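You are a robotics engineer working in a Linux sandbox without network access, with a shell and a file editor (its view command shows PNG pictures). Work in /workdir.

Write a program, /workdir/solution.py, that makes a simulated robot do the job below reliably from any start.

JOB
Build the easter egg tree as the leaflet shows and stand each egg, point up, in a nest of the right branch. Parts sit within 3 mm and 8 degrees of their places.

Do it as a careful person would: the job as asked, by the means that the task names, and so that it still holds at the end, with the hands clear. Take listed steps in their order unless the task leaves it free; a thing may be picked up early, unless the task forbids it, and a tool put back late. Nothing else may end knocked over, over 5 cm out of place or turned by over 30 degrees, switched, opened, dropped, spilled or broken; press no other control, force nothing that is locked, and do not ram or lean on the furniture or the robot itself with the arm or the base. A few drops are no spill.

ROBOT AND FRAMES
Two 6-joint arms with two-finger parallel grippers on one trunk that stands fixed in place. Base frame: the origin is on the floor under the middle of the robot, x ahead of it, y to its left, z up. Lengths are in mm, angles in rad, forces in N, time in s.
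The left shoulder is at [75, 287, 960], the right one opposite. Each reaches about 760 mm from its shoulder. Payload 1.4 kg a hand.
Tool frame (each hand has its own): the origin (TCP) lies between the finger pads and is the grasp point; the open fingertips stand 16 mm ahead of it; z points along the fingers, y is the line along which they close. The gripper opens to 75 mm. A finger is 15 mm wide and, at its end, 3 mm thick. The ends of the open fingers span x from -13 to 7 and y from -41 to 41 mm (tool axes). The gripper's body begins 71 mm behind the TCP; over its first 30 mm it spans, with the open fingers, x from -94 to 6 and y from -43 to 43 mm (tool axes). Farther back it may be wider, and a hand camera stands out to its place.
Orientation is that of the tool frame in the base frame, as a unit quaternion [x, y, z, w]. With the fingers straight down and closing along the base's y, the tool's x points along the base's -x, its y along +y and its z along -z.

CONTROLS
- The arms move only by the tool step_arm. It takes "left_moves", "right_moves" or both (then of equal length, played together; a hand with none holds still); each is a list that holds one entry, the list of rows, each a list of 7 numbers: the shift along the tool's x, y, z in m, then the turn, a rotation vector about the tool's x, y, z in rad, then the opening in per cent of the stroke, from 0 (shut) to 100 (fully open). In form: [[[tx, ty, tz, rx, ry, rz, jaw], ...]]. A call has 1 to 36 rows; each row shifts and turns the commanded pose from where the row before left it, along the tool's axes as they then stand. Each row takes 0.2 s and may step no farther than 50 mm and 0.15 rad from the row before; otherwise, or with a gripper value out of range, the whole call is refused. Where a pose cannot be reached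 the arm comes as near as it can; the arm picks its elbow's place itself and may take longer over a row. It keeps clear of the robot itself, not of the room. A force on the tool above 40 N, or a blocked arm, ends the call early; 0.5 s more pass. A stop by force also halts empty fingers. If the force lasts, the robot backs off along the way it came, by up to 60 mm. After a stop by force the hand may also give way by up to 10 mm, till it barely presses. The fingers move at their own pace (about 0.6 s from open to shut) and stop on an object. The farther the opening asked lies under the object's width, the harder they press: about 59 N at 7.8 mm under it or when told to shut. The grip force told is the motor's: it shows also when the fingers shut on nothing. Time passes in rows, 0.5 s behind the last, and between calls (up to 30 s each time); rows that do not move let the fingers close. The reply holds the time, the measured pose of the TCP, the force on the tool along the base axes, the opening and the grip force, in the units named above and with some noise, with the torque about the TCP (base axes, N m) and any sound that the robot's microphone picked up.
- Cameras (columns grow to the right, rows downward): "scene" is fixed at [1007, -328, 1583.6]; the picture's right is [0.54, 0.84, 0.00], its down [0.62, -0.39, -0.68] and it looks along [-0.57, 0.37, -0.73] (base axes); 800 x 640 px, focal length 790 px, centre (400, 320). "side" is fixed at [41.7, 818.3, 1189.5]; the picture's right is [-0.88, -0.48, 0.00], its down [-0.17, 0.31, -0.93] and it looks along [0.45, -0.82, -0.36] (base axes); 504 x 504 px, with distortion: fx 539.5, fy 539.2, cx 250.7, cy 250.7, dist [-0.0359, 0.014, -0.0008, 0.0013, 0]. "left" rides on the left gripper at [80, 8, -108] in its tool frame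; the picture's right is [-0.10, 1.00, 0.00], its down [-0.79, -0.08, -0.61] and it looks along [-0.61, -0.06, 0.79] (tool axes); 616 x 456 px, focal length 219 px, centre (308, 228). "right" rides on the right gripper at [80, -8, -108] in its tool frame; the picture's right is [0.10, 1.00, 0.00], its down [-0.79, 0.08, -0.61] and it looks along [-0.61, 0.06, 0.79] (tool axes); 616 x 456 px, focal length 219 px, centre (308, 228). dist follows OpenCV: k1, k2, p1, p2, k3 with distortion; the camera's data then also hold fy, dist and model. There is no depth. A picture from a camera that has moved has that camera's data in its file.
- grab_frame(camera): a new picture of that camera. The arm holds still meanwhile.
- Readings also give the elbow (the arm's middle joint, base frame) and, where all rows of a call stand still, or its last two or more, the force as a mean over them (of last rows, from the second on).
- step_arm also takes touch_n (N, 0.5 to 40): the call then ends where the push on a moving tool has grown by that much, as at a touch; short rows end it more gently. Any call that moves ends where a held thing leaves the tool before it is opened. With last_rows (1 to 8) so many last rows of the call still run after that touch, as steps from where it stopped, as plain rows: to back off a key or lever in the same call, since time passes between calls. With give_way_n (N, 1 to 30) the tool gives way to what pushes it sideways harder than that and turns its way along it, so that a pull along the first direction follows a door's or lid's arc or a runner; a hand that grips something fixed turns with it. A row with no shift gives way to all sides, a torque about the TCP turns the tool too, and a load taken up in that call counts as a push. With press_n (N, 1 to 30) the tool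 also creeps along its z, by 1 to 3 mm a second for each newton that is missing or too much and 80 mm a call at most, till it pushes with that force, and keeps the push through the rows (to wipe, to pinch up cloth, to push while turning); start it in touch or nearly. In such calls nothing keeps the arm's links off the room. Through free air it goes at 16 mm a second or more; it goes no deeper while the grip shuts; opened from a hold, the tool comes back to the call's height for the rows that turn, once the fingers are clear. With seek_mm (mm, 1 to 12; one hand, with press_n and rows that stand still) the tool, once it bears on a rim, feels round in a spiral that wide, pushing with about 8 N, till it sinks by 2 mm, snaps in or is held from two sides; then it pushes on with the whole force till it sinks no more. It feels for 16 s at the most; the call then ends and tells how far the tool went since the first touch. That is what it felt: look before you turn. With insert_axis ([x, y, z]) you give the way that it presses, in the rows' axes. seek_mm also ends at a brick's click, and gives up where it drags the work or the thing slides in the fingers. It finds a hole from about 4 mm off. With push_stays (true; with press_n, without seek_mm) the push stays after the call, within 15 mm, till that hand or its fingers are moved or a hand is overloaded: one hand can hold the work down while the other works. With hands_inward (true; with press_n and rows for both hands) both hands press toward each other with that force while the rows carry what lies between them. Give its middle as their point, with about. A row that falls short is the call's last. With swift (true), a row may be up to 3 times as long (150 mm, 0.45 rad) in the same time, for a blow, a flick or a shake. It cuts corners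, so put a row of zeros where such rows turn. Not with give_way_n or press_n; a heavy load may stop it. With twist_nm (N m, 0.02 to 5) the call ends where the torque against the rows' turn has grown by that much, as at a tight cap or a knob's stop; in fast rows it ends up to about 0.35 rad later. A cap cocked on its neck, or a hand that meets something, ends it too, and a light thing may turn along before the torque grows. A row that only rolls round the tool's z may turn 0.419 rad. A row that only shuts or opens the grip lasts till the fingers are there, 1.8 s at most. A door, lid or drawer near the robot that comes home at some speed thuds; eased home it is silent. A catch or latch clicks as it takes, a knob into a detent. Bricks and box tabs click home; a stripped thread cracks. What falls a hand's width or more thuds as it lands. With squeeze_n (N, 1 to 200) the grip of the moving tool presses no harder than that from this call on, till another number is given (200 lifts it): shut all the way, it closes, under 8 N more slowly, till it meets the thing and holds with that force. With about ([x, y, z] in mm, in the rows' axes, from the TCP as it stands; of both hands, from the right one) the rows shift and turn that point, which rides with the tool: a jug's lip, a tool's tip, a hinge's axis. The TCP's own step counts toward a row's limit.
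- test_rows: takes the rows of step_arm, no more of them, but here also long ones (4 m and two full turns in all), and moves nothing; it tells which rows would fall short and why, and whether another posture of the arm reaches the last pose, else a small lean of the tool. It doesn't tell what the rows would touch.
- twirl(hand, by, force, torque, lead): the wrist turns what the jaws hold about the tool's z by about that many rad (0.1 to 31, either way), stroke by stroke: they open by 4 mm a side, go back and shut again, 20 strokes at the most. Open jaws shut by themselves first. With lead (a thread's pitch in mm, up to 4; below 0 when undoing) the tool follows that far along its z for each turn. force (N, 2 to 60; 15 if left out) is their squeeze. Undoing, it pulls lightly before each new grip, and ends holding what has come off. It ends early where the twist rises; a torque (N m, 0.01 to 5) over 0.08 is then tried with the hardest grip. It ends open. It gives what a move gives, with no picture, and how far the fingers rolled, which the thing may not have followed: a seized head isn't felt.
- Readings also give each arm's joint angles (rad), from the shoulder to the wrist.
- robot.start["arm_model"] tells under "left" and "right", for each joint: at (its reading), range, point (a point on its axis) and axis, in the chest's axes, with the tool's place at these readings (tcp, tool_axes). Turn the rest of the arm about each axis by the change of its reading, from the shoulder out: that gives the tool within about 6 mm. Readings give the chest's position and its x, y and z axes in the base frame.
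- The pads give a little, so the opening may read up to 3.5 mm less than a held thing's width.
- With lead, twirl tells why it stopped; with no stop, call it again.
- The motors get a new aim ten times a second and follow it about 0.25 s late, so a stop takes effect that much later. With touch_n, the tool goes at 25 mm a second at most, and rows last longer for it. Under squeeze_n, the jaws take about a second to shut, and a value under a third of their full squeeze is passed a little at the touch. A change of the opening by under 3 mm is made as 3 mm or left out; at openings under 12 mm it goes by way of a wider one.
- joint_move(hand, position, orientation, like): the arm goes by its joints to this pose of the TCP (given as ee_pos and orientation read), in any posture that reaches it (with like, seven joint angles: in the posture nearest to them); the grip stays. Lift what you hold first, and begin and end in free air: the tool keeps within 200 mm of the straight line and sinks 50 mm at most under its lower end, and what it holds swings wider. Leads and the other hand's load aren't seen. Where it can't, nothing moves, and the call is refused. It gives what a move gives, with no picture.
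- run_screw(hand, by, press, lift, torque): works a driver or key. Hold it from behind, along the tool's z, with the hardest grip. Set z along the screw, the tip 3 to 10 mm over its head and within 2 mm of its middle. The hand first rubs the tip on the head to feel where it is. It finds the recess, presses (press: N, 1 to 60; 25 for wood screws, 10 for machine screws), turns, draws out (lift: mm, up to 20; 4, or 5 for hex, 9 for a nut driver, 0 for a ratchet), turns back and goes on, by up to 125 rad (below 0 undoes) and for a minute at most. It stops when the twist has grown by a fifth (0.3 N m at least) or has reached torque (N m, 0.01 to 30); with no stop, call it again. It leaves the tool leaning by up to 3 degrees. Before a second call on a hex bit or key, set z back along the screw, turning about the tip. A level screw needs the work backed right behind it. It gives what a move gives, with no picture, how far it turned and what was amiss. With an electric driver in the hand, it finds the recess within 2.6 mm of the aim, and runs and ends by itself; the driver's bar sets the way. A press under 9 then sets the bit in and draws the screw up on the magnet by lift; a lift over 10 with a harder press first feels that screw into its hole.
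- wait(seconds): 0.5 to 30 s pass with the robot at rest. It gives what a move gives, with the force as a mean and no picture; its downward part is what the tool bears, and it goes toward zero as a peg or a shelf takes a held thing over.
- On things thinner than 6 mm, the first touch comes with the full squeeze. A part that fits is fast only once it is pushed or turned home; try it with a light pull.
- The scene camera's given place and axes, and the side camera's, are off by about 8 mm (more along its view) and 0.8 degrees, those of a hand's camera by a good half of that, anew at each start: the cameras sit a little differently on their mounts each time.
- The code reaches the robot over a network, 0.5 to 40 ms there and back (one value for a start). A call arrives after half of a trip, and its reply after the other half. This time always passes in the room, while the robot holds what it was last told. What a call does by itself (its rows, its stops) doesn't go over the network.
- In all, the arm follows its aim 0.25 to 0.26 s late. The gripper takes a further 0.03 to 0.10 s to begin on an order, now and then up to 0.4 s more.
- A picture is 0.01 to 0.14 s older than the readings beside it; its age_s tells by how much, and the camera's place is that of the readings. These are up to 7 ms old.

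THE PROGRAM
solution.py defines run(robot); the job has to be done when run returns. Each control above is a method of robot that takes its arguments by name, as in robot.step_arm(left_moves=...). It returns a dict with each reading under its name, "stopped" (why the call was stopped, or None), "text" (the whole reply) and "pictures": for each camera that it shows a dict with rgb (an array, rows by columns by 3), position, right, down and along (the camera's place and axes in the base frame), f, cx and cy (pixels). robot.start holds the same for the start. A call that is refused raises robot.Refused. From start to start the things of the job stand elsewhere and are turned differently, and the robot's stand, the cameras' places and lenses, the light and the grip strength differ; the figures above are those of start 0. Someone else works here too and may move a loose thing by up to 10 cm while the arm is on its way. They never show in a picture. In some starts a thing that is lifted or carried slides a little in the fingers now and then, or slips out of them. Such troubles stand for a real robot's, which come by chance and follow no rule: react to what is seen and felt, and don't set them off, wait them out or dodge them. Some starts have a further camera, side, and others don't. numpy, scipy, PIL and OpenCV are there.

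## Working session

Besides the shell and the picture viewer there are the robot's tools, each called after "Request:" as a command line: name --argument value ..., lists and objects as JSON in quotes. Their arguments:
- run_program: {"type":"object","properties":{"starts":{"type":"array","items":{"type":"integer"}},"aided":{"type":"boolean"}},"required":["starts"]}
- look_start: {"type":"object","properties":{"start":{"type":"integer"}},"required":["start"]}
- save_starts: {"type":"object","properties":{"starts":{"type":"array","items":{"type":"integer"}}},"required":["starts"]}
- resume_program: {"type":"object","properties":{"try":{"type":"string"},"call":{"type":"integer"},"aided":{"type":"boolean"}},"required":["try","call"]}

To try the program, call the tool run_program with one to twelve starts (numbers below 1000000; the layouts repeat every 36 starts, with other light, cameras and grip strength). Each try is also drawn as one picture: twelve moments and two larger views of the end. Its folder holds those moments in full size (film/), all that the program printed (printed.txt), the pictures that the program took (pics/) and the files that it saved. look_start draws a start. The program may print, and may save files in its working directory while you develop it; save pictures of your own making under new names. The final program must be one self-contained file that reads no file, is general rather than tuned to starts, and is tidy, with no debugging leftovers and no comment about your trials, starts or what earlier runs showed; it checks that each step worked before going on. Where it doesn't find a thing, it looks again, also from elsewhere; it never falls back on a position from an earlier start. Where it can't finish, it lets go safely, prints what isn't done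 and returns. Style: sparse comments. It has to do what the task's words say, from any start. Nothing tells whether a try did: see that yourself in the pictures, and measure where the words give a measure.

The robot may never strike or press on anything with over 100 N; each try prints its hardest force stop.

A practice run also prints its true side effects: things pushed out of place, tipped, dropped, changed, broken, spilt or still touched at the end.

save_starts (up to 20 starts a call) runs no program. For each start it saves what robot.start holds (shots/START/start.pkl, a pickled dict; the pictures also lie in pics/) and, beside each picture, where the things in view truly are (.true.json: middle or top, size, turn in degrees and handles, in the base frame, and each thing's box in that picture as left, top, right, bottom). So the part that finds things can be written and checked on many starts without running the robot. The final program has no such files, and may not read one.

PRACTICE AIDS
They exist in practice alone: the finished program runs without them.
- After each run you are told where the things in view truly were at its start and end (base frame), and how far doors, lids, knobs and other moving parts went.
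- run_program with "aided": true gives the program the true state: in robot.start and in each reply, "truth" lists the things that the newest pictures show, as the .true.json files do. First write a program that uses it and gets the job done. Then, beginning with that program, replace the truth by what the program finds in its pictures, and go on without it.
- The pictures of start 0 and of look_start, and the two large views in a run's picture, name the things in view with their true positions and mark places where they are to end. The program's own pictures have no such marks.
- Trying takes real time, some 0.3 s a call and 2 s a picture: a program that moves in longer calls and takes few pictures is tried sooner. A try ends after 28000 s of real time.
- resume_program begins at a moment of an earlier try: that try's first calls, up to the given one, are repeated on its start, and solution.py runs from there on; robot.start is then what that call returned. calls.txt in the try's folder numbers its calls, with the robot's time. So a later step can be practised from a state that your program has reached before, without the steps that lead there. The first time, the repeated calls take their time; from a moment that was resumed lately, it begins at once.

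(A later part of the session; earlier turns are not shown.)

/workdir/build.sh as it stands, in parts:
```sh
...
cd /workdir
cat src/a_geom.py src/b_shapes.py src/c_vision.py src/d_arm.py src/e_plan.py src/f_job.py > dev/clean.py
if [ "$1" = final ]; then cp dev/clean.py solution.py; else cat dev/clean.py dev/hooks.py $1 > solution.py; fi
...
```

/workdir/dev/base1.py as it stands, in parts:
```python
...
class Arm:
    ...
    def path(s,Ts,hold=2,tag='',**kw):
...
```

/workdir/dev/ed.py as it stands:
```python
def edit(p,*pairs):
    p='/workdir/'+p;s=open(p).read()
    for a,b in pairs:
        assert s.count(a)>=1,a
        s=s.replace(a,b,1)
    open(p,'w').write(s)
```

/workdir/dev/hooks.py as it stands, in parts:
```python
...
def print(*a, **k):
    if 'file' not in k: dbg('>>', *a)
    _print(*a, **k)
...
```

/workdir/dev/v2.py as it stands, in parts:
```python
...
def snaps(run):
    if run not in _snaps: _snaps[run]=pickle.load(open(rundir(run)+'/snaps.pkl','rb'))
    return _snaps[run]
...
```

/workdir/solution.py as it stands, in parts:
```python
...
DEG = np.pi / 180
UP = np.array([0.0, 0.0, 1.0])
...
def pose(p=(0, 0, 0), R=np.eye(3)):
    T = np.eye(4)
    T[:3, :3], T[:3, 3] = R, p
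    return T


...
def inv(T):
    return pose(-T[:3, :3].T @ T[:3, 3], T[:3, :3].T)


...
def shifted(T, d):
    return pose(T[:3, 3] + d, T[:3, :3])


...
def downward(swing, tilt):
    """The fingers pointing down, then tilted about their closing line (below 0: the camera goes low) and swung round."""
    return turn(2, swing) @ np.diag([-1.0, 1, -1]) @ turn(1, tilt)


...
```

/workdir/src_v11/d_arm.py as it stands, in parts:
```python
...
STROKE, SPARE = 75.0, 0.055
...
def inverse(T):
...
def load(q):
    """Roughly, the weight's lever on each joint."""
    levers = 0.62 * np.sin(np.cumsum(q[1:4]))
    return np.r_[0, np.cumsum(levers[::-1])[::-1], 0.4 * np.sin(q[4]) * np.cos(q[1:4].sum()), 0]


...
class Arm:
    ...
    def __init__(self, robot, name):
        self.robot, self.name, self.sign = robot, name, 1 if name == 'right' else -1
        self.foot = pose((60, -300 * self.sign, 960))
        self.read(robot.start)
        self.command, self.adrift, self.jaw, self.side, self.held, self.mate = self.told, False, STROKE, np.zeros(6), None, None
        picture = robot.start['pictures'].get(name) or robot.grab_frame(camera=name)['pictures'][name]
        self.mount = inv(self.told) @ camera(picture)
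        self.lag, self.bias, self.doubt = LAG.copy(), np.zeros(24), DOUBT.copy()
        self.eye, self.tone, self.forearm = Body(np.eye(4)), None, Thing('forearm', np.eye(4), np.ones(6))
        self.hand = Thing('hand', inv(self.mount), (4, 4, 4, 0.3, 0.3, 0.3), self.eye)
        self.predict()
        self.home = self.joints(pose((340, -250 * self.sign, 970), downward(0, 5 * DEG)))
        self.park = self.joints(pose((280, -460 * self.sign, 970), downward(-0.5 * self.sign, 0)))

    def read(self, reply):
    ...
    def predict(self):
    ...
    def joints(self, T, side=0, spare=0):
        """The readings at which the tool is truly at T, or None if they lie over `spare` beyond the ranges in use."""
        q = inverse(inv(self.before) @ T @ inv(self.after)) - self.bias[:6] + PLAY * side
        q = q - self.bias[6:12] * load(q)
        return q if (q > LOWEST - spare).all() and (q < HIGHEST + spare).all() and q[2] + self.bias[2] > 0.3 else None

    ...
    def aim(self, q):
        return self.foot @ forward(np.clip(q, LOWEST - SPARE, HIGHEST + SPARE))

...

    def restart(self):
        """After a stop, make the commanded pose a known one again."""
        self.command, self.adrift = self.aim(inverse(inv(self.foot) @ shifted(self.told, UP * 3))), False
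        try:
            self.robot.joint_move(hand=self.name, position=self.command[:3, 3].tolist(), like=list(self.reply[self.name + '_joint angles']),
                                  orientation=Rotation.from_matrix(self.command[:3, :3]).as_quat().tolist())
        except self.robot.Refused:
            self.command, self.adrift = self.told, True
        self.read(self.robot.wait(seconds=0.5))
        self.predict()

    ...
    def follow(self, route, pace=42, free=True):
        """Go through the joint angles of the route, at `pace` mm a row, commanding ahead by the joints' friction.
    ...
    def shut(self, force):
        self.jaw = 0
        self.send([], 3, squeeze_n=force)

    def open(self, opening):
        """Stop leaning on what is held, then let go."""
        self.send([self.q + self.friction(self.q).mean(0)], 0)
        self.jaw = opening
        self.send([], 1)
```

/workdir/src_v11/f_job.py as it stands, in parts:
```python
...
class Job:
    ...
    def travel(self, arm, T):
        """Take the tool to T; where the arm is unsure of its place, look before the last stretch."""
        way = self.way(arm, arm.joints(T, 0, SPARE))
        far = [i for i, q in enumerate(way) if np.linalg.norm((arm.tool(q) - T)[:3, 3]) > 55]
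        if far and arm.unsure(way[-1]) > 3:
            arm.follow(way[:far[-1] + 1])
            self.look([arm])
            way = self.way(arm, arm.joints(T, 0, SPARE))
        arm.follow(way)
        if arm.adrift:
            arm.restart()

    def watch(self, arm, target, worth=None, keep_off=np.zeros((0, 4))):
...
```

View /workdir/runs/020_start313/film.png

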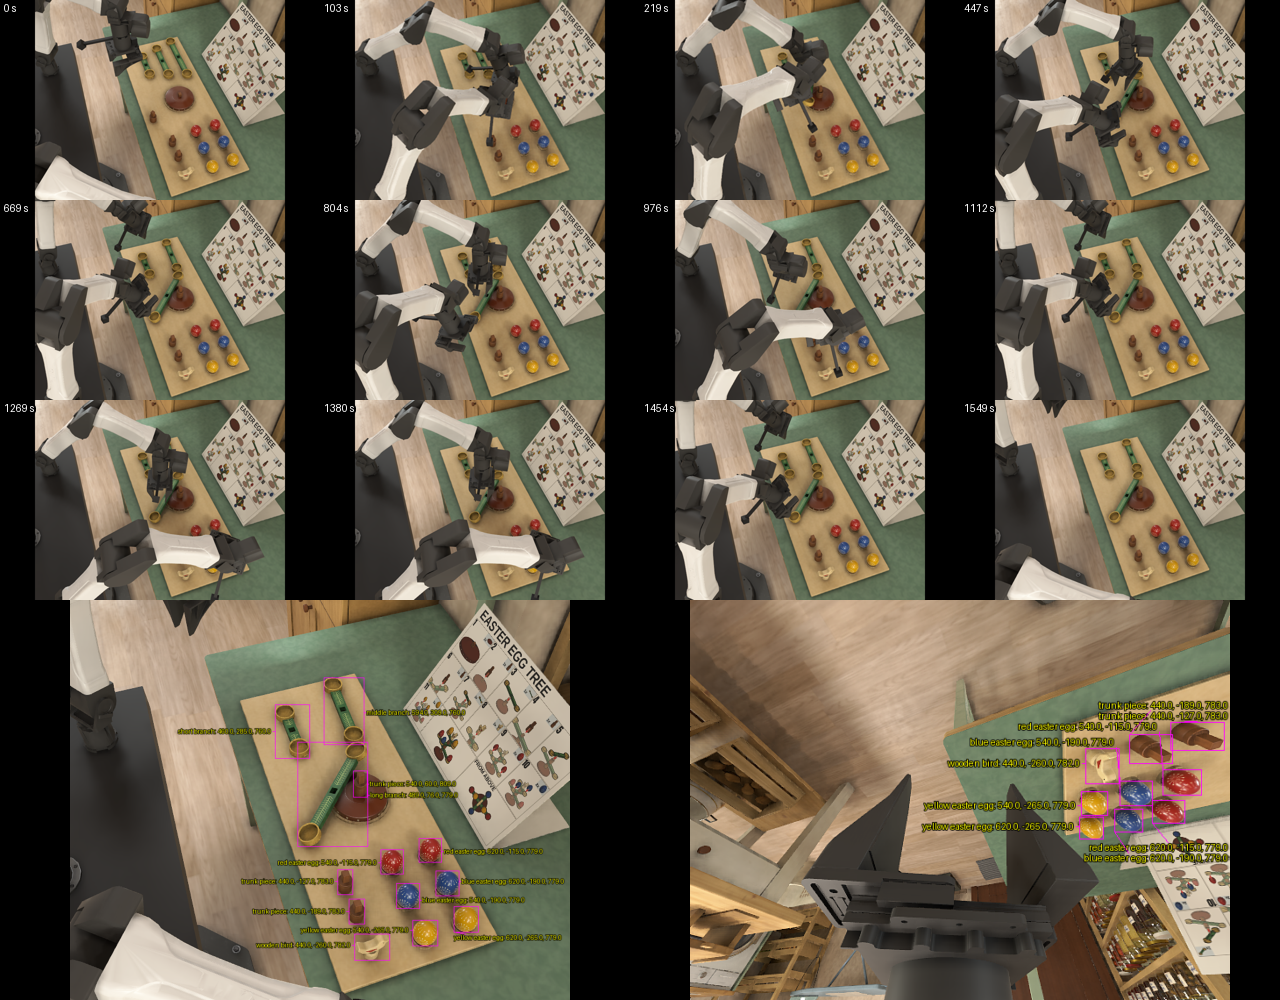

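```bash
cd /workdir; for r in runs/01[5-9]_* runs/020_*; do [ -f $r/log.txt ] && awk -v r=$r '/plan .*branch \[.*rough 1/ && !/egg/ {p=$0; d=0; on=1; next} on&&/ dip /{d++} on&&/(PUT|>>)/{print r, substr(p,1,140), "| dips",d, "|", substr($0,1,70); on=0}' $r/log.txt; done | cut -c6-260; echo; for r in runs/019_* runs/020_*; do echo -n "$r: "; awk '/ dip /{d++} /PUT (trunk|bird|.* branch on trunk)/ && !/on board/ && !/egg/{printf "%d ", d; d=0} END{print ""}' $r/log.txt; done; sed -n 512,540p runs/020_start323/log.txt | cut -c1-180
```

```text
016_start169 [58 108s] plan 0.4s long branch [615.  297.9 752.1] lean 0.0 hd 90.9 cost 8.6 left to board [397.1 179.  752. ] tilt -35 rough 1 | dips 0 | [81 144s] PUT long branch on board [1.9 4.1 0. ] lean 0.0 hd -0.2 hold
016_start174 [93 149s] plan 0.3s long branch [623.2 282.8 752. ] lean 0.1 hd 89.1 cost 24.1 left to board [444.    8.4 752. ] tilt -35 rough 1 | dips 0 | [108 185s] >> the long branch is not in the fingers as it was
017_start174 [265 372s] plan 0.2s long branch [623.6 283.3 752.1] lean 0.3 hd 88.7 cost -6.2 left to trunk piece [540.3  59.6 811.8] tilt -35 rough 1 | dips 1 | [307 432s] PUT long branch on trunk piece [ 0.3 -0.3 -0.7] lean 0.1 hd
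017_start174 [352 491s] plan 0.2s middle branch [543.9 285.3 752.1] lean 0.0 hd 88.9 cost -7.2 left to trunk piece [540.   60.8 857.9] tilt -20 rough 1 | dips 1 | [391 552s] PUT middle branch on trunk piece [-0.5 -0.1  0.6] lean 0.2 
017_start174 [432 615s] plan 0.1s short branch [422.8 287.2 752. ] lean 0.1 hd 152.9 cost -7.0 left to trunk piece [539.6  61.7 904. ] tilt -35 rough 1 | dips 1 | [476 681s] PUT short branch on trunk piece [ 0.2  0.3 -0.4] lean 0.2 h
017_start182 [43 93s] plan 0.4s long branch [515.6 282.8 752.1] lean 0.1 hd 91.2 cost -7.5 left to trunk piece [440.5  56.1 811.8] tilt -20 rough 1 | dips 1 | [80 151s] PUT long branch on trunk piece [0.  0.6 0.7] lean 0.4 hd 0.5
017_start182 [121 209s] plan 0.3s middle branch [435.4 281.4 752. ] lean 0.1 hd 91.0 cost -7.1 left to trunk piece [440.5  56.6 858. ] tilt -20 rough 1 | dips 1 | [166 281s] PUT middle branch on trunk piece [0.3 0.6 0.2] lean 0.3 hd 
017_start182 [200 328s] plan 0.3s short branch [315.6 267.6 752.1] lean 0.1 hd 30.3 cost -6.9 left to trunk piece [440.6  56.7 903.7] tilt -20 rough 1 | dips 1 | [235 382s] PUT short branch on trunk piece [ 0.3 -0.2  0.1] lean 0.7 h
017_start186 [227 312s] plan 0.2s long branch [609.6 288.2 752.2] lean 0.2 hd 91.2 cost -6.6 left to trunk piece [534.3  61.4 811.6] tilt -35 rough 1 | dips 1 | [279 388s] PUT long branch on trunk piece [-0.3 -0.5 -0.2] lean 0.4 hd
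017_start186 [318 448s] plan 0.2s middle branch [529.5 286.1 752. ] lean 0.1 hd 91.2 cost -7.3 left to trunk piece [535.6  61.6 857.7] tilt -20 rough 1 | dips 1 | [373 526s] PUT middle branch on trunk piece [0.5 0.6 0.2] lean 0.3 hd 
017_start186 [419 593s] plan 0.1s short branch [449.6 284.4 752. ] lean 0.0 hd 91.1 cost -6.9 left to trunk piece [536.   61.8 903.7] tilt -35 rough 1 | dips 1 | [464 648s] PUT short branch on trunk piece [-0.2 -0.3 -0.4] lean 0.3 h
017_start187 [45 102s] plan 0.2s long branch [565.1 269.8 752. ] lean 0.0 hd 90.0 cost -7.5 left to trunk piece [485.1  45.  811.9] tilt -20 rough 1 | dips 1 | [87 157s] PUT long branch on trunk piece [0.3 0.1 0.1] lean 0.3 hd 0.0
017_start187 [129 216s] plan 0.3s middle branch [484.6 269.7 752. ] lean 0.1 hd 89.5 cost -7.2 left to trunk piece [485.2  44.9 858. ] tilt -20 rough 1 | dips 1 | [184 296s] PUT middle branch on trunk piece [ 0.   0.2 -0.1] lean 0.5 
017_start187 [221 348s] plan 0.2s short branch [404.4 269.8 752. ] lean 0.0 hd 90.2 cost -7.5 left to trunk piece [485.   45.  904.1] tilt -20 rough 1 | dips 2 | [286 446s] PUT short branch on trunk piece [-0.2 -0.3 -0.3] lean 0.4 h
018_start230 [49 99s] plan 0.2s long branch [616.4 193.1 752. ] lean 0.1 hd 91.3 cost 9.2 left to trunk piece [542.3 -33.1 811.8] tilt -35 rough 1 | dips 1 | [87 155s] PUT long branch on trunk piece [-0.3  0.3  0.3] lean 0.4 hd 
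018_start230 [209 342s] plan 1.6s short branch [456.2 189.4 752. ] lean 0.1 hd 91.6 cost 9.5 left to trunk piece [542.3 -34.1 904.1] tilt -35 rough 1 | dips 1 | [244 397s] PUT short branch on trunk piece [-0.5 -0.3 -0.3] lean 0.3 h
018_start234 [66 126s] plan 0.3s long branch [615.9 339.6 752.1] lean 0.1 hd 91.5 cost 9.2 left to trunk piece [542.6 112.5 811.7] tilt -35 rough 1 | dips 1 | [114 190s] PUT long branch on trunk piece [-0.5  0.5  0.3] lean 0.2 hd
018_start236 [40 92s] plan 0.7s long branch [619.2 333.6 752.1] lean 0.1 hd 90.1 cost 9.3 left to trunk piece [539.9 108.5 811.8] tilt -35 rough 1 | dips 1 | [82 157s] PUT long branch on trunk piece [-0.4 -0.4 -0.1] lean 0.2 hd 
019_start256 [65 118s] plan 0.7s long branch [629.4 280.9 752.1] lean 0.1 hd 88.7 cost 9.4 left to board [407.1 167.8 752. ] tilt -35 rough 1 | dips 0 | [89 159s] PUT long branch on board [-0.   0.4 -0. ] lean 0.0 hd -0.3 h
019_start256 [661 981s] plan 1.4s short branch [468.6 282.  752. ] lean 0.1 hd 89.1 cost 9.2 left to trunk piece [545.1  56.8 904.1] tilt -35 rough 1 | dips 1 | [700 1045s] PUT short branch on trunk piece [ 0.2  0.4 -0.3] lean 0.1 
019_start258 [46 98s] plan 0.6s long branch [618.  285.2 752.1] lean 0.1 hd 90.2 cost 9.4 left to trunk piece [539.3  59.7 811.7] tilt -35 rough 1 | dips 1 | [89 158s] PUT long branch on trunk piece [ 0.1 -0.7 -0.3] lean 0.1 hd 
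020_start305 [43 90s] plan 0.6s long branch [617.6 290.8 752.1] lean 0.1 hd 90.5 cost 8.6 left to board [399.  173.4 751.9] tilt -35 rough 1 | dips 0 | [64 123s] PUT long branch on board [ 1.8  4.5 -0. ] lean 0.0 hd -0.2 h
020_start313 [72 136s] plan 0.4s long branch [621.4 288.4 752.1] lean 0.1 hd 90.3 cost 9.5 left to trunk piece [542.   62.6 811.9] tilt -35 rough 1 | dips 1 | [114 210s] >> the long branch has turned in the fingers
020_start318 [49 98s] plan 0.3s long branch [623.  277.8 752.1] lean 0.1 hd 88.6 cost 9.7 left to trunk piece [537.8  54.5 812. ] tilt -35 rough 1 | dips 1 | [99 169s] PUT long branch on trunk piece [-0.7  0.   0.4] lean 0.3 hd 

runs/019_start252: 2 1 1 1 1 1 1 
runs/019_start253: 1 1 1 1 1 1 1 
runs/019_start254: 1 1 1 1 1 1 2 
runs/019_start256: 1 1 20 1 1 1 2 
runs/019_start258: 1 1 1 1 1 1 1 
runs/019_start259: 24 
runs/019_start260: 1 1 1 1 1 1 1 
runs/019_start261: 1 1 1 1 4 1 2 
runs/019_start263: 1 1 1 1 1 1 1 
runs/019_start264: 1 1 1 1 2 1 1 
runs/019_start267: 1 1 1 1 1 1 1 
runs/019_start268: 9 1 12 2 1 1 1 
runs/020_start305: 1 1 1 1 1 1 1 
runs/020_start307: 1 1 1 1 1 1 1 
runs/020_start309: 1 1 1 1 1 1 1 
runs/020_start311: 1 1 1 1 2 1 1 
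runs/020_start313: 1 
runs/020_start315: 5 1 1 1 6 1 1 
runs/020_start316: 1 1 1 1 1 1 1 
runs/020_start318: 1 1 1 1 1 1 1 
runs/020_start319: 1 1 1 1 4 1 1 
runs/020_start321: 1 1 1 1 4 1 1 
runs/020_start322: 1 1 1 1 1 1 1 
runs/020_start323: 1 1 1 1 1 1 1 
[387 706s] plan 1.1s red egg [ 470.3 -166.1  752. ] lean 0.1 hd -2.0 cost 1.1 right to long branch [ 390.7 -100.5  818.6] tilt 10 rough 0
[388 718s] travel 1.2s right err [1.2 0.3 1. ]
[389 718s] look#119 r 1.1mm 0.3deg m0.64  0.3s
[389 718s]   paint red egg z 8.6 share 0.85 slant 1 lean 1
[389 718s]   lying red egg share 0.84 [ 470.8 -164.5  752. ] lean 0.0 hd 0.2
[389 718s] search 0.0s missing [] 
[390 722s]   line r err [ 3.2 -1.3  3.9] F [1.3 0.1 0. ]
[391 722s] look#120 r 1.1mm 0.2deg m0.74  0.4s
[391 722s] search 0.0s missing [] 
[392 724s]   hit r err [ 2.4 -0.9  3. ]
[393 724s] look#121 r 0.2mm 0.1deg m0.76  0.3s
[393 724s] search 0.0s missing [] 
[394 727s]   hit r err [ 0.6 -1.4  2.5]
[395 727s] look#122 r 0.1mm 0.0deg m0.75  0.3s
[395 727s] search 0.0s missing [] 
[396 730s]   hit r err [ 0.5 -0.6  1.1]
[397 730s] look#123 r 0.2mm 0.0deg m0.77  0.3s
[397 730s] search 0.0s missing [] 
[398 733s]   grip r (20,) 41.3 15.6
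[399 733s] look#124 r 0.1mm 0.0deg m0.71 held [-0.  -0.2  0. ] [-0.5  0.4  0. ]  0.4s
[400 736s]   line r err [-0.5 -0.1 -2. ] F [ 3.1 -0.3  0.2]
[401 739s] REPLY step_arm stopped in row 6 (right hand): the held thing left the tool; the commanded pose is now the measured one []
[403 740s] >> the right arm stopped: stopped in row 6 (right hand): the held thing left the tool; the commanded pose is now the measured one
[403 740s] FORGET red egg [ 388.8 -104.4  852.7] lean 0.2 hd 18.8
[404 744s] watch 0.4s right True eye-target [-144.7   31.6  162. ]
[405 744s] look#125 r 1.0mm 0.2deg m0.69  0.4s
[405 744s] search 0.2s missing ['red egg'] 
[406 744s] OVERLOOK
[406 744s] search 0.2s missing ['red egg'] 
```

View /workdir/runs/020_start323/film.png

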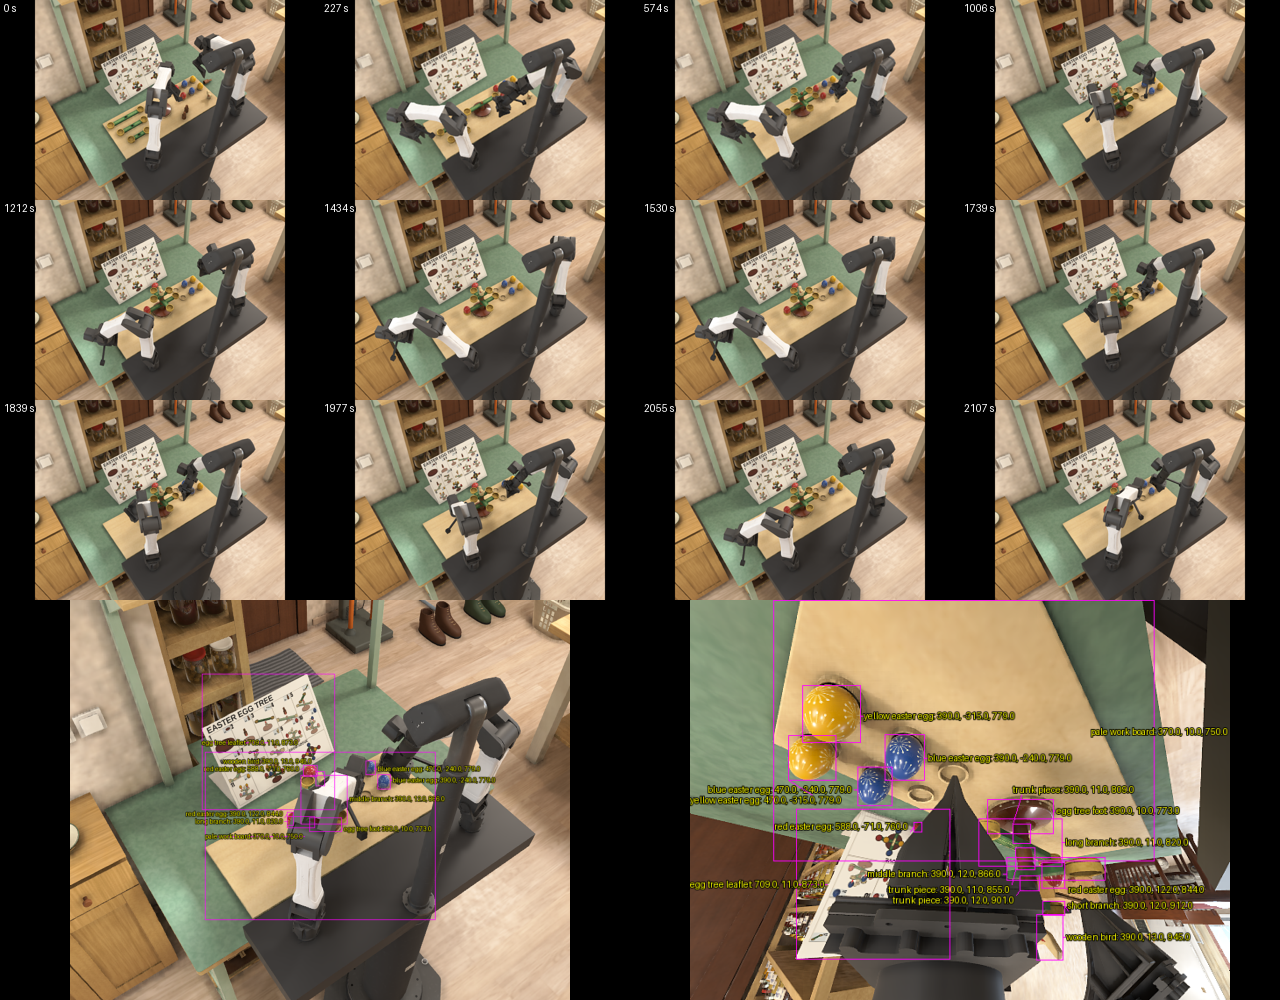

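```bash
cd /workdir; grep -n '^def \|^class ' src/c_vision.py; sed -n '/^def resting/,$p' src/c_vision.py
```

```text
5:def mode(samples, start, width):
16:def colour_table():
25:def camera(picture):
29:class View:
192:def refine(views, things, free, reaches, wanted=None):
238:def resting(kind):
253:def skin(kind):
269:def likeness(views, things, thing):
284:def gains(view, things):
293:def evidence(views, maps, surface, T, shifts):
307:def candidates(views, things, kind, spots, seats):
326:def wings(view, things):
345:def bird_candidates(views, things, kind, spots, seats):
365:def riders(things, thing):
369:def fit_alone(views, things, thing, T, spread, reaches):
380:def as_it_is(views, things, thing, favour):
388:def keep_best(thing, fits):
395:def fit_spin(views, things, thing):
412:def fit_hand(view, things, hand, usual):
427:def fit_tipping(views, things, branch):
435:def egg_turns():
442:def strokes(view, things, egg):
461:def paint_match(patches, belly, turns):
476:def fit_paint(views, things, egg):
509:def fit_tilt(views, things, egg, usual):
528:def fit_lying(views, things, egg):
548:def fit_slid(views, things, part, way):
555:def fit_widely(views, things, thing, axes, spread):
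568:def find(views, things, kind, spots, seats):
586:def find_board(view, level):
def resting(kind):
    """The ways a thing can rest on a level surface, as poses about a point of that surface."""
    def spun(T, step, end=360):
        return [upright((0, 0, 0), yaw) @ T for yaw in np.arange(0, end, step) * DEG]

    if kind in REACH:
        return spun(np.eye(4), 4, 180)
    if kind == 'bird':
        sides = [pose((0, 32 * s, 13.5), turn(0, 99 * s * DEG)) for s in (-1, 1)]
        return spun(np.eye(4), 8) + spun(sides[0], 8) + spun(sides[1], 8)
    lying = pose((-24, 0, 13.5), turn(1, np.pi / 2)) if kind == 'trunk piece' else pose((-21.3, 0, 27), turn(1, 104 * DEG))
    return [np.eye(4)] + ([] if kind == 'foot' else spun(lying, 15))


@cache
def skin(kind):
    """Points spread over a thing's surface, with their normals, the area each stands for and their stuff."""
    rng, parts = np.random.default_rng(0), []
    solids = [solid for solid in SHAPES[kind] if solid.span != UNSEEN]
    for solid in solids:
        t = solid.triangles
        area = np.linalg.norm(np.cross(t[:, 1] - t[:, 0], t[:, 2] - t[:, 0]), axis=1) / 2
        k = rng.choice(len(t), 400, p=area / area.sum())
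        points = np.einsum('nk,nkj->nj', rng.dirichlet([1, 1, 1], 400), t[k])
        bare = np.flatnonzero(np.all([(other.distance(points) > 0.19) | (other is solid) for other in solids], 0))
        few = bare[:180 // len(solids)]
        parts.append((points[few], solid.normals[k[few]], np.full(len(few), area.sum() * len(bare) / 400 / len(few)),
                      np.full(len(few), solid.stuff)))
    return [np.concatenate(a) for a in zip(*parts)]


def likeness(views, things, thing):
    """A thing's pixels: the share with a wrong colour and that in sight (of its worst piece), and the count with the right one."""
    points, normals, area, stuff = skin(thing.kind)
    piece = np.unique(stuff + 0.5 * (points[:, 0] > 0) * (stuff == STUFFS.index('nest')), return_inverse=True)[1]
    points, normals, tally, shown = apply(thing.T, points), normals @ thing.T[:3, :3].T, 0, 0
    for view in views:
        to_eye, u = view.eye.T[:3, 3] - points, view.project(points)
        far = np.linalg.norm(to_eye, axis=1)
        facing, bare = (to_eye * normals).sum(1) / far, view.cast(things, u)[0] > far - 1.5
        pixels, verdict = area * facing * (facing > 0.3) * (view.f / far) ** 2, view.verdicts(stuff, u) * bare
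        tally = tally + np.array([np.bincount(piece, pixels * view.inside(u) * (verdict == sign)) for sign in (-1, 0, 1)])
        shown = np.maximum(shown, (np.bincount(piece, pixels * bare * view.inside(u)) + 1) / (np.bincount(piece, pixels) + 1))
    return SimpleNamespace(wrong=(tally[0] / ((1, 0.5, 1) @ tally + 30)).max(), right=tally[2].sum(), shown=shown.min())


def gains(view, things):
    """For every third pixel: how much better each stuff explains it than the things do, and their depth."""
    u = view.grid(3)
    depth, _, stuff, _ = view.cast(things, u.reshape(-1, 2))
    odds, stuff = view.odds[:, ::3, ::3], stuff.reshape(u.shape[:2])
    known = np.where(stuff < 2, odds[:2].max(0), np.take_along_axis(odds, stuff[None], 0)[0])
    return np.clip(np.log((odds + 1) / (known + 1)), -2.5, 2.5) * view.verdict[:, ::3, ::3].any(0), depth.reshape(u.shape[:2])


def evidence(views, maps, surface, T, shifts):
    """How much a thing posed at T and moved by each of the shifts adds to explaining the views."""
    points, normals, area, stuff = surface
    points, normals, total = apply(T, points), normals @ T[:3, :3].T, 0
    for view, (gain, depth) in zip(views, maps):
        to_eye = view.eye.T[:3, 3] - points - shifts[:, None]
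        far = np.linalg.norm(to_eye, axis=2)
        pixels = area * np.maximum((to_eye * normals).sum(2), 0) * view.f ** 2 / far ** 3
        u = view.project(points + shifts[:, None])
        col, row = np.moveaxis(((np.clip(u, 0, view.size - 3) + 1.5) / 3).astype(int), 2, 0)
        total = total + (gain[stuff, row, col] * pixels * view.inside(u) * (depth[row, col] > far - 6)).sum(1)
    return total


def candidates(views, things, kind, spots, seats):
    """The likeliest poses of one more thing of this kind, resting on one of the spots, and the seats that it may be in."""
    maps, surface, rests = [gains(view, things) for view in views], skin(kind), resting(kind)
    hint = 0
    for view, (gain, _) in zip(views, maps):
        near, u = ndimage.uniform_filter(gain[SHAPES[kind][0].stuff], 3), view.project(spots + UP * 16)
        hint = hint + np.maximum(near[tuple((np.clip(u, 0, view.size - 1)[:, ::-1] / 3).astype(int).T)], 0) * view.inside(u)
    spots = spots[np.argsort(-hint)[:max(min((hint > 0.5).sum(), 900), 1)]]
    scores = np.array([evidence(views, maps, surface, T, spots) for T in rests])
    ways, least = np.array([T[:3, 2] for T in rests]), max(0.2 * scores.max(), 30)
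    found = []
    for standing in (True, False) * 4:
        i, j = np.unravel_index((scores * ((ways[:, 2:] > 0.5) == standing)).argmax(), scores.shape)
        if scores[i, j] > least:
            found.append(shifted(rests[i], spots[j]))
            scores[np.ix_(np.linalg.norm(ways - ways[i], axis=1) < 1, np.linalg.norm(spots - spots[j], axis=1) < 14)] = 0
    return found, [T for T in seats if evidence(views, maps, surface, T, np.zeros((1, 3)))[0] > least]


def wings(view, things):
    """The red patches in a view that have pale wood all round them and are none of the things, each as its pixels."""
    red = view.odds[REDS].max(0) > np.delete(view.odds, REDS, 0).max(0)
    pale = view.odds[PALE].max(0) > np.delete(view.odds, PALE, 0).max(0) / 4
    labels, found = ndimage.label(red, np.ones((3, 3)))[0], []
    for i, (rows, cols) in enumerate(ndimage.find_objects(labels)):
        window = np.s_[max(rows.start - 5, 0):rows.stop + 5, max(cols.start - 5, 0):cols.stop + 5]
        away, green = ndimage.distance_transform_edt(labels[window] != i + 1), view.rgb[window][..., 1]
        rim = (away > 2) & (away < 3.5)
        if 8 < (away == 0).sum() < 3000 and pale[window][rim].mean() > 0.65:
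            half = (np.percentile(green[away == 0], 10) + np.median(green[rim])) / 2
            patch, rim = (np.argwhere(mask)[:, ::-1] + (window[1].start, window[0].start) for mask in ((away < 2) & (green < half), rim))
            within, around = (np.isin(view.cast(things, u)[2], REDS).sum() / max(len(u), 1) for u in (patch, rim))
            vivid = len(patch) > 20 and np.percentile(view.at(view.tone, patch)[:, 0], 80) > np.median(view.at(view.tone, rim)[:, 0]) + 0.35
            if vivid and (within < 0.2 or around > within - 0.15):
                found.append(patch)
    return found


def bird_candidates(views, things, kind, spots, seats):
    """The bird has the board's colour, so it is sought by its wing: resting poses that lay the wing on a red patch."""
    found, best = [], []
    for view in views:
        eye = view.eye.T[:3, 3]
        for patch, rest, level in product(wings(view, things), resting(kind), (spots[:, 2].min(), spots[:, 2].max())):
            ray = view.eye.T[:3, :3] @ np.r_[(patch.mean(0) - view.centre) / view.f, 1]
            corners = apply(rest, [(x, -7.4 * np.sign(ray @ rest[:3, 1]), z) for x, z in WING]) + UP * level
            shift = eye + ray * (corners[:, 2].mean() - eye[2]) / ray[2] - corners.mean(0)
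            triangle = np.c_[view.project(corners + shift), np.ones(3)]
            shared = (np.c_[patch, np.ones(len(patch))] @ np.linalg.pinv(triangle) > -0.03).all(1).sum()
            overlap = shared / (abs(np.linalg.det(triangle)) * 0.6 + len(patch) - shared)
            if overlap > 0.65 and ray[2] < 0 and np.linalg.norm(spots - shift - UP * level, axis=1).min() < 9:
                found.append((shifted(rest, shift + UP * level), overlap))
    for T, _ in sorted(found, key=lambda pair: -pair[1]):
        if all(np.linalg.norm((T - other)[:3] * (1, 1, 1, 0.02)) > 0.5 for other in best):
            best.append(T)
    return best[:12], seats


def riders(things, thing):
    return [other for other in things if thing in other.chain()]


def fit_alone(views, things, thing, T, spread, reaches):
    """Fit one thing, with all that it carries, from the pose T, and tell how well the views bear it out."""
    thing.put(T, spread, thing.parent)
    refine(views, things, [thing], reaches, riders(things, thing))
    found, weight, miss = np.concatenate([(view.last.found, view.last.weight, view.last.miss) for view in views], 1)
    fit = likeness(views, things, thing)
    fit.quality = (found + weight * np.exp(-2 * miss ** 2)).sum() / (len(miss) + 10) - fit.wrong
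    fit.share, fit.T, fit.cov = found.sum() / max(len(miss), 1), thing.T, thing.cov
    return fit


def as_it_is(views, things, thing, favour):
    """The thing's present estimate as a fit, favoured over others."""
    T, cov = thing.T, thing.cov
    fit = fit_alone(views, things, thing, T, np.ones(6), (3, 1.5))
    fit.T, fit.cov, fit.quality = T, cov, fit.quality + favour
    return fit


def keep_best(thing, fits):
    best = max(fits, key=lambda fit: fit.quality)
    thing.put(best.T, np.zeros(6), thing.parent)
    thing.cov = best.cov
    return best


def fit_spin(views, things, thing):
    """Turn a thing with a square peg about its axis toward where the peg's edges stand out best, as steps or as glints."""
    start, angles, scores = thing.local, np.arange(-45, 45, 1.5) * DEG, []
    for angle in angles:
        thing.local, score = start @ upright((0, 0, 0), angle), 0
        for view in views:
            m = view.outline(things, [thing])
            on_peg, m.u = m.local[:, 2] > PEGS[thing.kind][0] + 1, m.u - 0.4 * m.outward[:, None] * m.n
            a, b, c, d, e = np.log(view.across(m, np.array([-1.3, -0.8, 0, 0.8, 1.3]))[0] + 8).transpose(1, 0, 2)
            contrast = np.hypot(np.linalg.norm(d - b, axis=1), 3.5 * np.maximum((2 * c - a - e).mean(1), 0) * (m.outward == 0))[on_peg]
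            score += (contrast / (contrast + 0.25) - 0.15).sum() / (len(contrast) + 20)
        scores.append(score + 0.02 * np.exp(-(angle / 0.15) ** 2))
    angle = angles[np.argmax(scores)]
    thing.local = start @ upright((0, 0, 0), angle * (0.6 if abs(angle) < 0.15 else 1))
    thing.cov[5, 5] += (2 * DEG) ** 2


def fit_hand(view, things, hand, usual):
    """If a hand fits its own camera's picture badly, try from all round its usual pose: one edge may pass for another."""
    def fit(reaches, favour):
        count, share = refine([view], things, [hand], reaches, [hand])[hand]
        return SimpleNamespace(quality=share * min(count / 100, 1) + favour, T=hand.T, cov=hand.cov)

    fits = [fit((3, 1.5), 0.12)]
    for z, y, x in product((0, -8, 8, -16, 16), (0, -7, 7), (0, -7, 7)):
        if fits[-1].quality > 0.87:
            break
        hand.put(view.eye.T @ shifted(usual, (x, y, z)), (4, 4, 4, 0.3, 0.3, 0.3), view.eye)
        fits.append(fit((10, 5, 3, 1.5), 0))
    keep_best(hand, fits[:1] + [other for other in fits if other.quality > 0.75])


def fit_tipping(views, things, branch):
    """Fit a branch and all above it, trying the angles that an egg may have tipped it to."""
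    level = upright(branch.T[:3, 3], heading(branch.T))
    poses = [branch.T] + [level @ pose(R=turn(1, angle * DEG)) for angle in (0, -3.5, 3.5, -7, 7)]
    keep_best(branch, [fit_alone(views, things, branch, T, (3, 2, 1, 2, 2, 1.5), (7, 3, 1.5)) for T in poses])


@cache
def egg_turns():
    """Every way that an egg may be turned, about 5 degrees apart; a quarter turn about its axis makes no difference."""
    k = np.arange(1600)
    angles = [(swing, tilt, spin) for swing, tilt in zip(k * 2.39996, np.arccos(1 - (k + 0.5) / 800)) for spin in np.arange(0, 90, 5) * DEG]
    return np.float32(Rotation.from_euler('ZYZ', angles).as_matrix())


def strokes(view, things, egg):
    """Round an egg: the picture's small pale marks, scaled by their spread, where nothing hides it, and the patch's corner."""
    belly = apply(egg.T, UP * EGG_BELLY)
    far = np.linalg.norm(belly - view.eye.T[:3, 3])
    size, middle = view.f / apply(inv(view.eye.T), belly)[2], view.project(belly)
    if not 0.6 < size < 4 or not view.inside(middle):
        return None
    half = int(45 * size)
    u = np.rint(middle) + np.mgrid[-half:half + 1, -half:half + 1][::-1].transpose(1, 2, 0)
    pale = cv2.morphologyEx(np.log(view.at(view.rgb, u).min(2) + 15), cv2.MORPH_TOPHAT, np.ones((2 * int(1.6 * size + 0.7) + 1,) * 2))
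    clear = view.cast([thing for thing in things if thing is not egg], u.reshape(-1, 2))[0].reshape(pale.shape) > far - 3
    clear = ndimage.binary_erosion(clear & view.inside(u), iterations=2)
    own = clear & (view.cast([egg], u.reshape(-1, 2))[1] == 0).reshape(pale.shape)
    if own.sum() < 150:
        return None
    pale = np.minimum(pale, np.percentile(pale[own], 93))
    return view, np.float32((pale - pale[own].mean()) / (pale[own].std() + 1e-6) * clear), np.float32(clear), u[0, 0]


def paint_match(patches, belly, turns):
    """For each of the turns of an egg about its belly: by how many spreads of chance its paint agrees with the patches."""
    (points, normals, pale), agreement, weights = egg_paint(), 0, 1
    for view, marks, clear, corner in patches:
        back = inv(view.eye.T)
        R, centre = np.float32(back[:3, :3]) @ turns, np.float32(apply(back, belly))
        x, y, z = (R[:, i] @ points.T + centre[i] for i in range(3))
        facing = -(np.float32(unit(centre)) @ R) @ normals.T - 20 / np.linalg.norm(centre)
        col, row = (c / z * np.float32(view.f) + np.float32(zero) for c, zero in zip((x, y), view.centre - corner))
        weight = np.clip(np.float32(3 * facing - 0.5), 0, 1) * pale
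        agreement = agreement + (weight * cv2.remap(marks, col, row, cv2.INTER_LINEAR)).sum(1)
        weights = weights + (weight ** 2 * cv2.remap(clear, col, row, cv2.INTER_NEAREST)).sum(1)
    return agreement / np.sqrt(weights + 10)


def fit_paint(views, things, egg):
    """A fit of an egg, turned to where its paint is seen; None if that cannot be made out. The egg is left as it is."""
    patches = list(filter(None, (strokes(view, things, egg) for view in views)))
    if not patches:
        return None
    start, was, rng, fits = egg.T, (egg.local, egg.cov), np.random.default_rng(0), []

    def polish(belly, turns, spreads):
        for spread in spreads:
            nudges = Rotation.from_rotvec(np.r_[[[0, 0, 0]], rng.normal(size=(40, 3)) * spread * DEG]).as_matrix()
            tries = np.float32(nudges @ turns[:, None])
            scores = paint_match(patches, belly, tries.reshape(-1, 3, 3)).reshape(len(turns), -1)
            turns = tries[np.arange(len(turns)), scores.argmax(1)]
        return turns, scores.max(1)

    belly = apply(start, UP * EGG_BELLY)
    turns, scores = polish(belly, egg_turns()[np.argsort(-paint_match(patches, belly, egg_turns()))[:60]], (2.5, 1.3))
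    while len(fits) < 5 and scores.max() > 0:
        R, place = turns[scores.argmax()], belly
        scores[turns[:, :, 2] @ R[:, 2] > 0.97] = 0
        for reaches in (5, 2.5, 1.5), (2.5, 1.5):
            least = Rotation.align_vectors([R[:, 2]], [start[:3, 2]])[0].as_matrix() @ start[:3, :3]
            fit = fit_alone(views, things, egg, pose(place - least[:, 2] * EGG_BELLY, least), (2, 2, 2, 0.5, 0.5, 0.5), reaches)
            place = apply(fit.T, UP * EGG_BELLY)
            (R,), (fit.paint,) = polish(place, R[None], (2.5, 1.5, 0.7))
        fit.quality += fit.paint / 4 + 0.1 * R[:, 2] @ start[:3, 2]
        fits.append(fit)
    egg.local, egg.cov = was
    best = max(fits, key=lambda fit: fit.quality, default=None)
    clear = all(slant(fit.T, best.T) < 14 * DEG or fit.quality < best.quality - 0.45 for fit in fits)
    return best if best and clear and best.paint > 5 and best.share + 0.03 * best.paint > 0.7 else None


def fit_tilt(views, things, egg, usual):
    """Fit an egg in a nest: as its paint shows, else by its outline, with the usual pose favoured over those rolled over."""
    def fit(T):
        return fit_alone(views, things, egg, T, (3, 3, 3, 8, 8, 8), (6, 3, 1.5))

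    def rolled(angle, count):
        belly = pose(UP * EGG_BELLY)
        return [fit(usual @ belly @ screw(np.r_[0, 0, 0, turn(2, k * 2 * np.pi / count)[0] * angle * DEG]) @ inv(belly)) for k in range(count)]

    fits = [fit(egg.T), fit_alone(views, things, egg, usual, (2, 2, 1, 2, 2, 2), (5, 2.5, 1.5))]
    plain = fits[1]
    plain.quality += 0.15
    if plain.share < 0.7:
        fits += rolled(30, 5) + rolled(75, 7)
    best = keep_best(egg, fits)
    painted = fit_paint(views, things, egg)
    return keep_best(egg, [plain if slant(painted.T, usual) < 10 * DEG else painted]) if painted else best


def fit_lying(views, things, egg):
    """Fit a loose egg as standing, which is favoured, or as lying on its side; its paint has the last word."""
    def fit(rest, spread, nudge=(0, 0)):
        belly = apply(egg.T, UP * EGG_BELLY)[:2] + nudge
        return fit_alone(views, things, egg, shifted(rest, np.r_[belly, level]), spread, (6, 3, 1.5))

    start, level, lying = egg.T, BOARD_LEVEL - 12 * (apply(egg.T, UP * EGG_BELLY)[2] < BOARD_LEVEL + 14.5), resting(egg.kind)[1:]
    fits = [as_it_is(views, things, egg, 0.06)] if abs(start[2, 2] - lying[0][2, 2]) < 0.08 else []
    for rest, nudge in [(T, (0, 0)) for T in lying[::2]] + [(np.eye(4), d) for d in ((0, 0), (5, 0), (-5, 0), (0, 5), (0, -5))]:
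        egg.put(start, np.ones(6))
        fits.append(fit(rest, LYING_EGG if lean(rest) else STANDING_EGG, nudge))
        fits[-1].quality += 0.12 * (not lean(rest))
    best = keep_best(egg, fits)
    painted = fit_paint(views, things, egg)
    if not painted or slant(painted.T, best.T) < 8 * DEG:
        return best
    rest = min(np.eye(4), upright((0, 0, 0), np.arctan2(*painted.T[1::-1, 2])) @ lying[0], key=lambda T: slant(T, painted.T))
    return fit(rest, STANDING_EGG) if slant(rest, painted.T) < 14 * DEG else keep_best(egg, [painted])


def fit_slid(views, things, part, way):
    """Fit a held part as if it had slid along the fingers."""
    poses = [shifted(part.T, way * far) for far in (-5, 4, 8, 13, 18)]
    return keep_best(part, [as_it_is(views, things, part, 0.08)] + [
        fit_alone(views, things, part, T, (2, 2, 2, 1.5, 1.5, 1.5), (5, 2.5, 1.5)) for T in poses])


def fit_widely(views, things, thing, axes, spread):
    """Fit a thing from many poses that are strewn round its present one by `spread` (mm, degrees) in the given axes."""
    rng, fits = np.random.default_rng(0), [as_it_is(views, things, thing, 0.15)]
    for scale in np.linspace(1.2, 0.4, 24):
        best = keep_best(thing, fits)
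        if best.share > 0.8:
            break
        frame = pose(apply(best.T, skin(thing.kind)[0].mean(0)), axes)
        T = frame @ screw(rng.normal(size=6) * spread * np.repeat([scale, scale * DEG], 3)) @ inv(frame) @ best.T
        fits.append(fit_alone(views, things, thing, T, (4, 4, 4, 6, 6, 6), (10, 5, 2.5, 1.5)))
    return keep_best(thing, fits)


def find(views, things, kind, spots, seats):
    """The best fit of one more thing of this kind to the views, with the trust that it earns; or None."""
    thing, fits = Thing(kind, np.eye(4), np.ones(6)), []
    for seated, poses in enumerate((bird_candidates if kind == 'bird' else candidates)(views, things, kind, spots, seats)):
        for T in poses:
            lying = lean(T) > 1
            spread = LYING_EGG if kind in EGGS else (5, 5, 2, 10, 10, 15)
            spread = (3, 3, 3, 5, 5, 10) if seated else spread if lying else (5, 5, 0.1, 0.1, 0.1, 15)
            fit = fit_alone(views, things + [thing], thing, T, spread, (8, 4, 2, 1.5))
            if seated and kind in EGGS:
                fit = fit_tilt(views, things + [thing], thing, T)
            fit.thing = Thing(kind, fit.T, spread)
            fit.trust = (fit.quality + 0.25 * (kind == 'bird') - (0.25 if kind in EGGS else 0.1) * lying) * min(fit.shown / (0.5 if seated else 0.7), 1)
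            if fit.quality > 0.35 and fit.wrong < 0.3 and fit.right > 60 and (seated or Room(things).gap(part_balls(kind, fit.T)) > -6):
                fits.append(fit)
    return max(fits, key=lambda fit: fit.trust * fit.right ** 0.2, default=None)


def find_board(view, level):
    """Where a level board at this height best lies between table on all sides, as the view shows it."""
    area = Thing('board', upright((450, 0, level)), np.ones(6))
    area.solids = [Solid(box((-250, 250), (-600, 600), (-1, 0)), 'board')]
    view.balance([area])
    cells = np.mgrid[50:950:5, -800:800:5].transpose(1, 2, 0)
    u = view.project(np.dstack([cells, np.full(cells.shape[:2], level)]))
    table, board = view.at(view.odds[0], u), view.at(view.odds[1], u)
    vote = np.float32((board - table) / (board + table + 1) * view.inside(u))
    best = []
    for yaw in np.arange(-9, 10, 3) * DEG:
        off = abs(np.mgrid[-230:231:5, -440:441:5].transpose(1, 2, 0) @ turn(2, yaw)[:2, :2]) - (150, 370)
        edge = off.max(2)
        score = cv2.filter2D(vote, -1, np.float32(np.where(edge < 0, 0.3 + 0.7 * (edge > -40), -1.0 * (edge < 40))),
                             borderType=cv2.BORDER_CONSTANT)
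        best.append((score.max(), yaw, *cells.reshape(-1, 2)[score.argmax()]))
    _, yaw, x, y = max(best)
    return upright((x, y, level), yaw)
```

```bash
cd /workdir; python3 - <<'EOF'
import pickle,glob,collections,re,os
C=collections.Counter()
for r in glob.glob('runs/019*')+glob.glob('runs/020*'):
    for s in pickle.load(open(r+'/snaps.pkl','rb')):
        if 'before' in s:
            for k in s['before']['arms'][0]['reply']:
                if not k.startswith(('left_','right_','chest','time','text','stopped')): C[re.sub(r'[\d.]+','N',k)]+=1
print(C)
EOF
grep -h REPLY runs/019_*/log.txt runs/020_*/log.txt | cut -c1-150; grep -c . runs/020_*/calls.txt | tr '\n' ' '; for r in runs/020_*; do ls -l --time-style=+%H:%M $r/pics | awk 'NR>1{print $6}' | sort | sed -n '1p;$p' | tr '\n' ' '; echo -n '| '; done
```

```text
Counter({"left joints allow a turn about the tool's z of": 2526, "right joints allow a turn about the tool's z of": 2057, 'stops so far': 121, 'right hand out of reach, approached as far as the arm can': 1})
[398 714s] REPLY step_arm stopped in row 8 (right hand): the held thing left the tool; the commanded pose is now the measured one []
[685 984s] REPLY step_arm stopped in row 6 (left hand): the force on the tool passed its limit at 40 N (the readings are from after the stop); the com
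[914 1336s] REPLY step_arm stopped in row 7 (right hand): the held thing left the tool; the commanded pose is now the measured one []
[1061 1615s] REPLY step_arm stopped in row 7 (right hand): the held thing left the tool; the commanded pose is now the measured one []
[391 703s] REPLY refused joint_move it found no way there; nothing moved
[401 739s] REPLY step_arm stopped in row 6 (right hand): the held thing left the tool; the commanded pose is now the measured one []
runs/020_start305/calls.txt:627 runs/020_start307/calls.txt:556 runs/020_start309/calls.txt:1085 runs/020_start311/calls.txt:531 runs/020_start313/calls.txt:612 runs/020_start315/calls.txt:682 runs/020_start316/calls.txt:474 runs/020_start318/calls.txt:580 runs/020_start319/calls.txt:523 runs/020_start321/calls.txt:524 runs/020_start322/calls.txt:456 runs/020_start323/calls.txt:922 00:00 00:00 | 00:00 00:00 | 00:00 00:00 | 00:00 00:00 | 00:00 00:00 | 00:00 00:00 | 00:00 00:00 | 00:00 00:00 | 00:00 00:00 | 00:00 00:00 | 00:00 00:00 | 00:00 00:00 | 
```

```bash
cd /workdir; python3 - <<'EOF'
import sys;sys.path.insert(0,'dev')
from ed import edit
edit('src/d_arm.py',
("self.command, self.adrift, self.jaw, self.side, self.held, self.mate = self.told, False, STROKE, np.zeros(6), None, None",
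 "self.command, self.jaw, self.side, self.held, self.mate = self.told, STROKE, np.zeros(6), None, None"),
('''    def restart(self):
        """After a stop, make the commanded pose a known one again."""
        self.command, self.adrift = self.aim(inverse(inv(self.foot) @ shifted(self.told, UP * 3))), False
        try:
            self.robot.joint_move(hand=self.name, position=self.command[:3, 3].tolist(), like=list(self.reply[self.name + '_joint angles']),
                                  orientation=Rotation.from_matrix(self.command[:3, :3]).as_quat().tolist())
        except self.robot.Refused:
            self.command, self.adrift = self.told, True
        self.read(self.robot.wait(seconds=0.5))
''','''    def restate(self):
        """Rows only step the commanded pose, so errors in it add up: give it outright. Returns whether that was accepted."""
        try:
            self.read(self.robot.joint_move(
                hand=self.name, position=self.command[:3, 3].tolist(), like=list(self.reply[self.name + '_joint angles']),
                orientation=Rotation.from_matrix(self.command[:3, :3]).as_quat().tolist()))
        except self.robot.Refused:
            return False
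        self.predict()
        return True

    def restart(self):
        """After a stop, make the commanded pose a known one again."""
        self.command = self.aim(inverse(inv(self.foot) @ shifted(self.told, UP * 3)))
        if not self.restate():
            self.command = self.told
        self.read(self.robot.wait(seconds=0.5))
'''))
edit('src/f_job.py',
('''        way = self.way(arm, arm.joints(T, 0, SPARE))
        far =''','''        stated = arm.restate()
        way = self.way(arm, arm.joints(T, 0, SPARE))
        far ='''),
('''        if arm.adrift:
            arm.restart()
''','''        if not stated:
            arm.restate()
'''))
EOF
cat > dev/x_sync.py <<'EOF'

def run(robot):
    np.set_printoptions(precision=1, suppress=True, linewidth=200)
    job = Job(robot); L, R = job.arms
    def show(tag):
        print(tag, 't %.1f' % L.reply['time'], *[(inverse(inv(a.foot) @ a.told) - inverse(inv(a.foot) @ a.command)) * 1000 for a in job.arms], L.told[:3, 3], R.told[:3, 3], L.opening)
    def sync(tag):
        ok = L.restate(); R.read(L.reply); show('%s %s' % (tag, ok))
    for a in job.arms: a.follow([a.home])
    show('home'); sync('sync0'); sync('sync0')
    low = L.joints(pose((420, 330, 815), downward(0, -10 * DEG)))
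    L.follow([low]); show('low'); sync('sync low')
    L.shut(20); show('shut'); sync('sync shut'); print(L.reply['left_gripper_force'])
    robot.step_arm(left_moves=[[[0.006, 0.005, -0.003, 0.015, -0.02, 0.01, 0]]])
    L.follow([L.home]); show('offset'); sync('sync off')
    L.follow([low]); show('low'); L.follow([L.home]); show('home')
    R.follow([R.park]); show('R park'); R.follow([R.home]); show('R home')
    R.follow([R.joints(pose((347, 120, 1028), downward(70 * DEG, -35 * DEG)))]) if 0 else None
EOF
cat src/*.py dev/x_sync.py > solution.py; python3 -m py_compile solution.py
```

```text
(no output)
```

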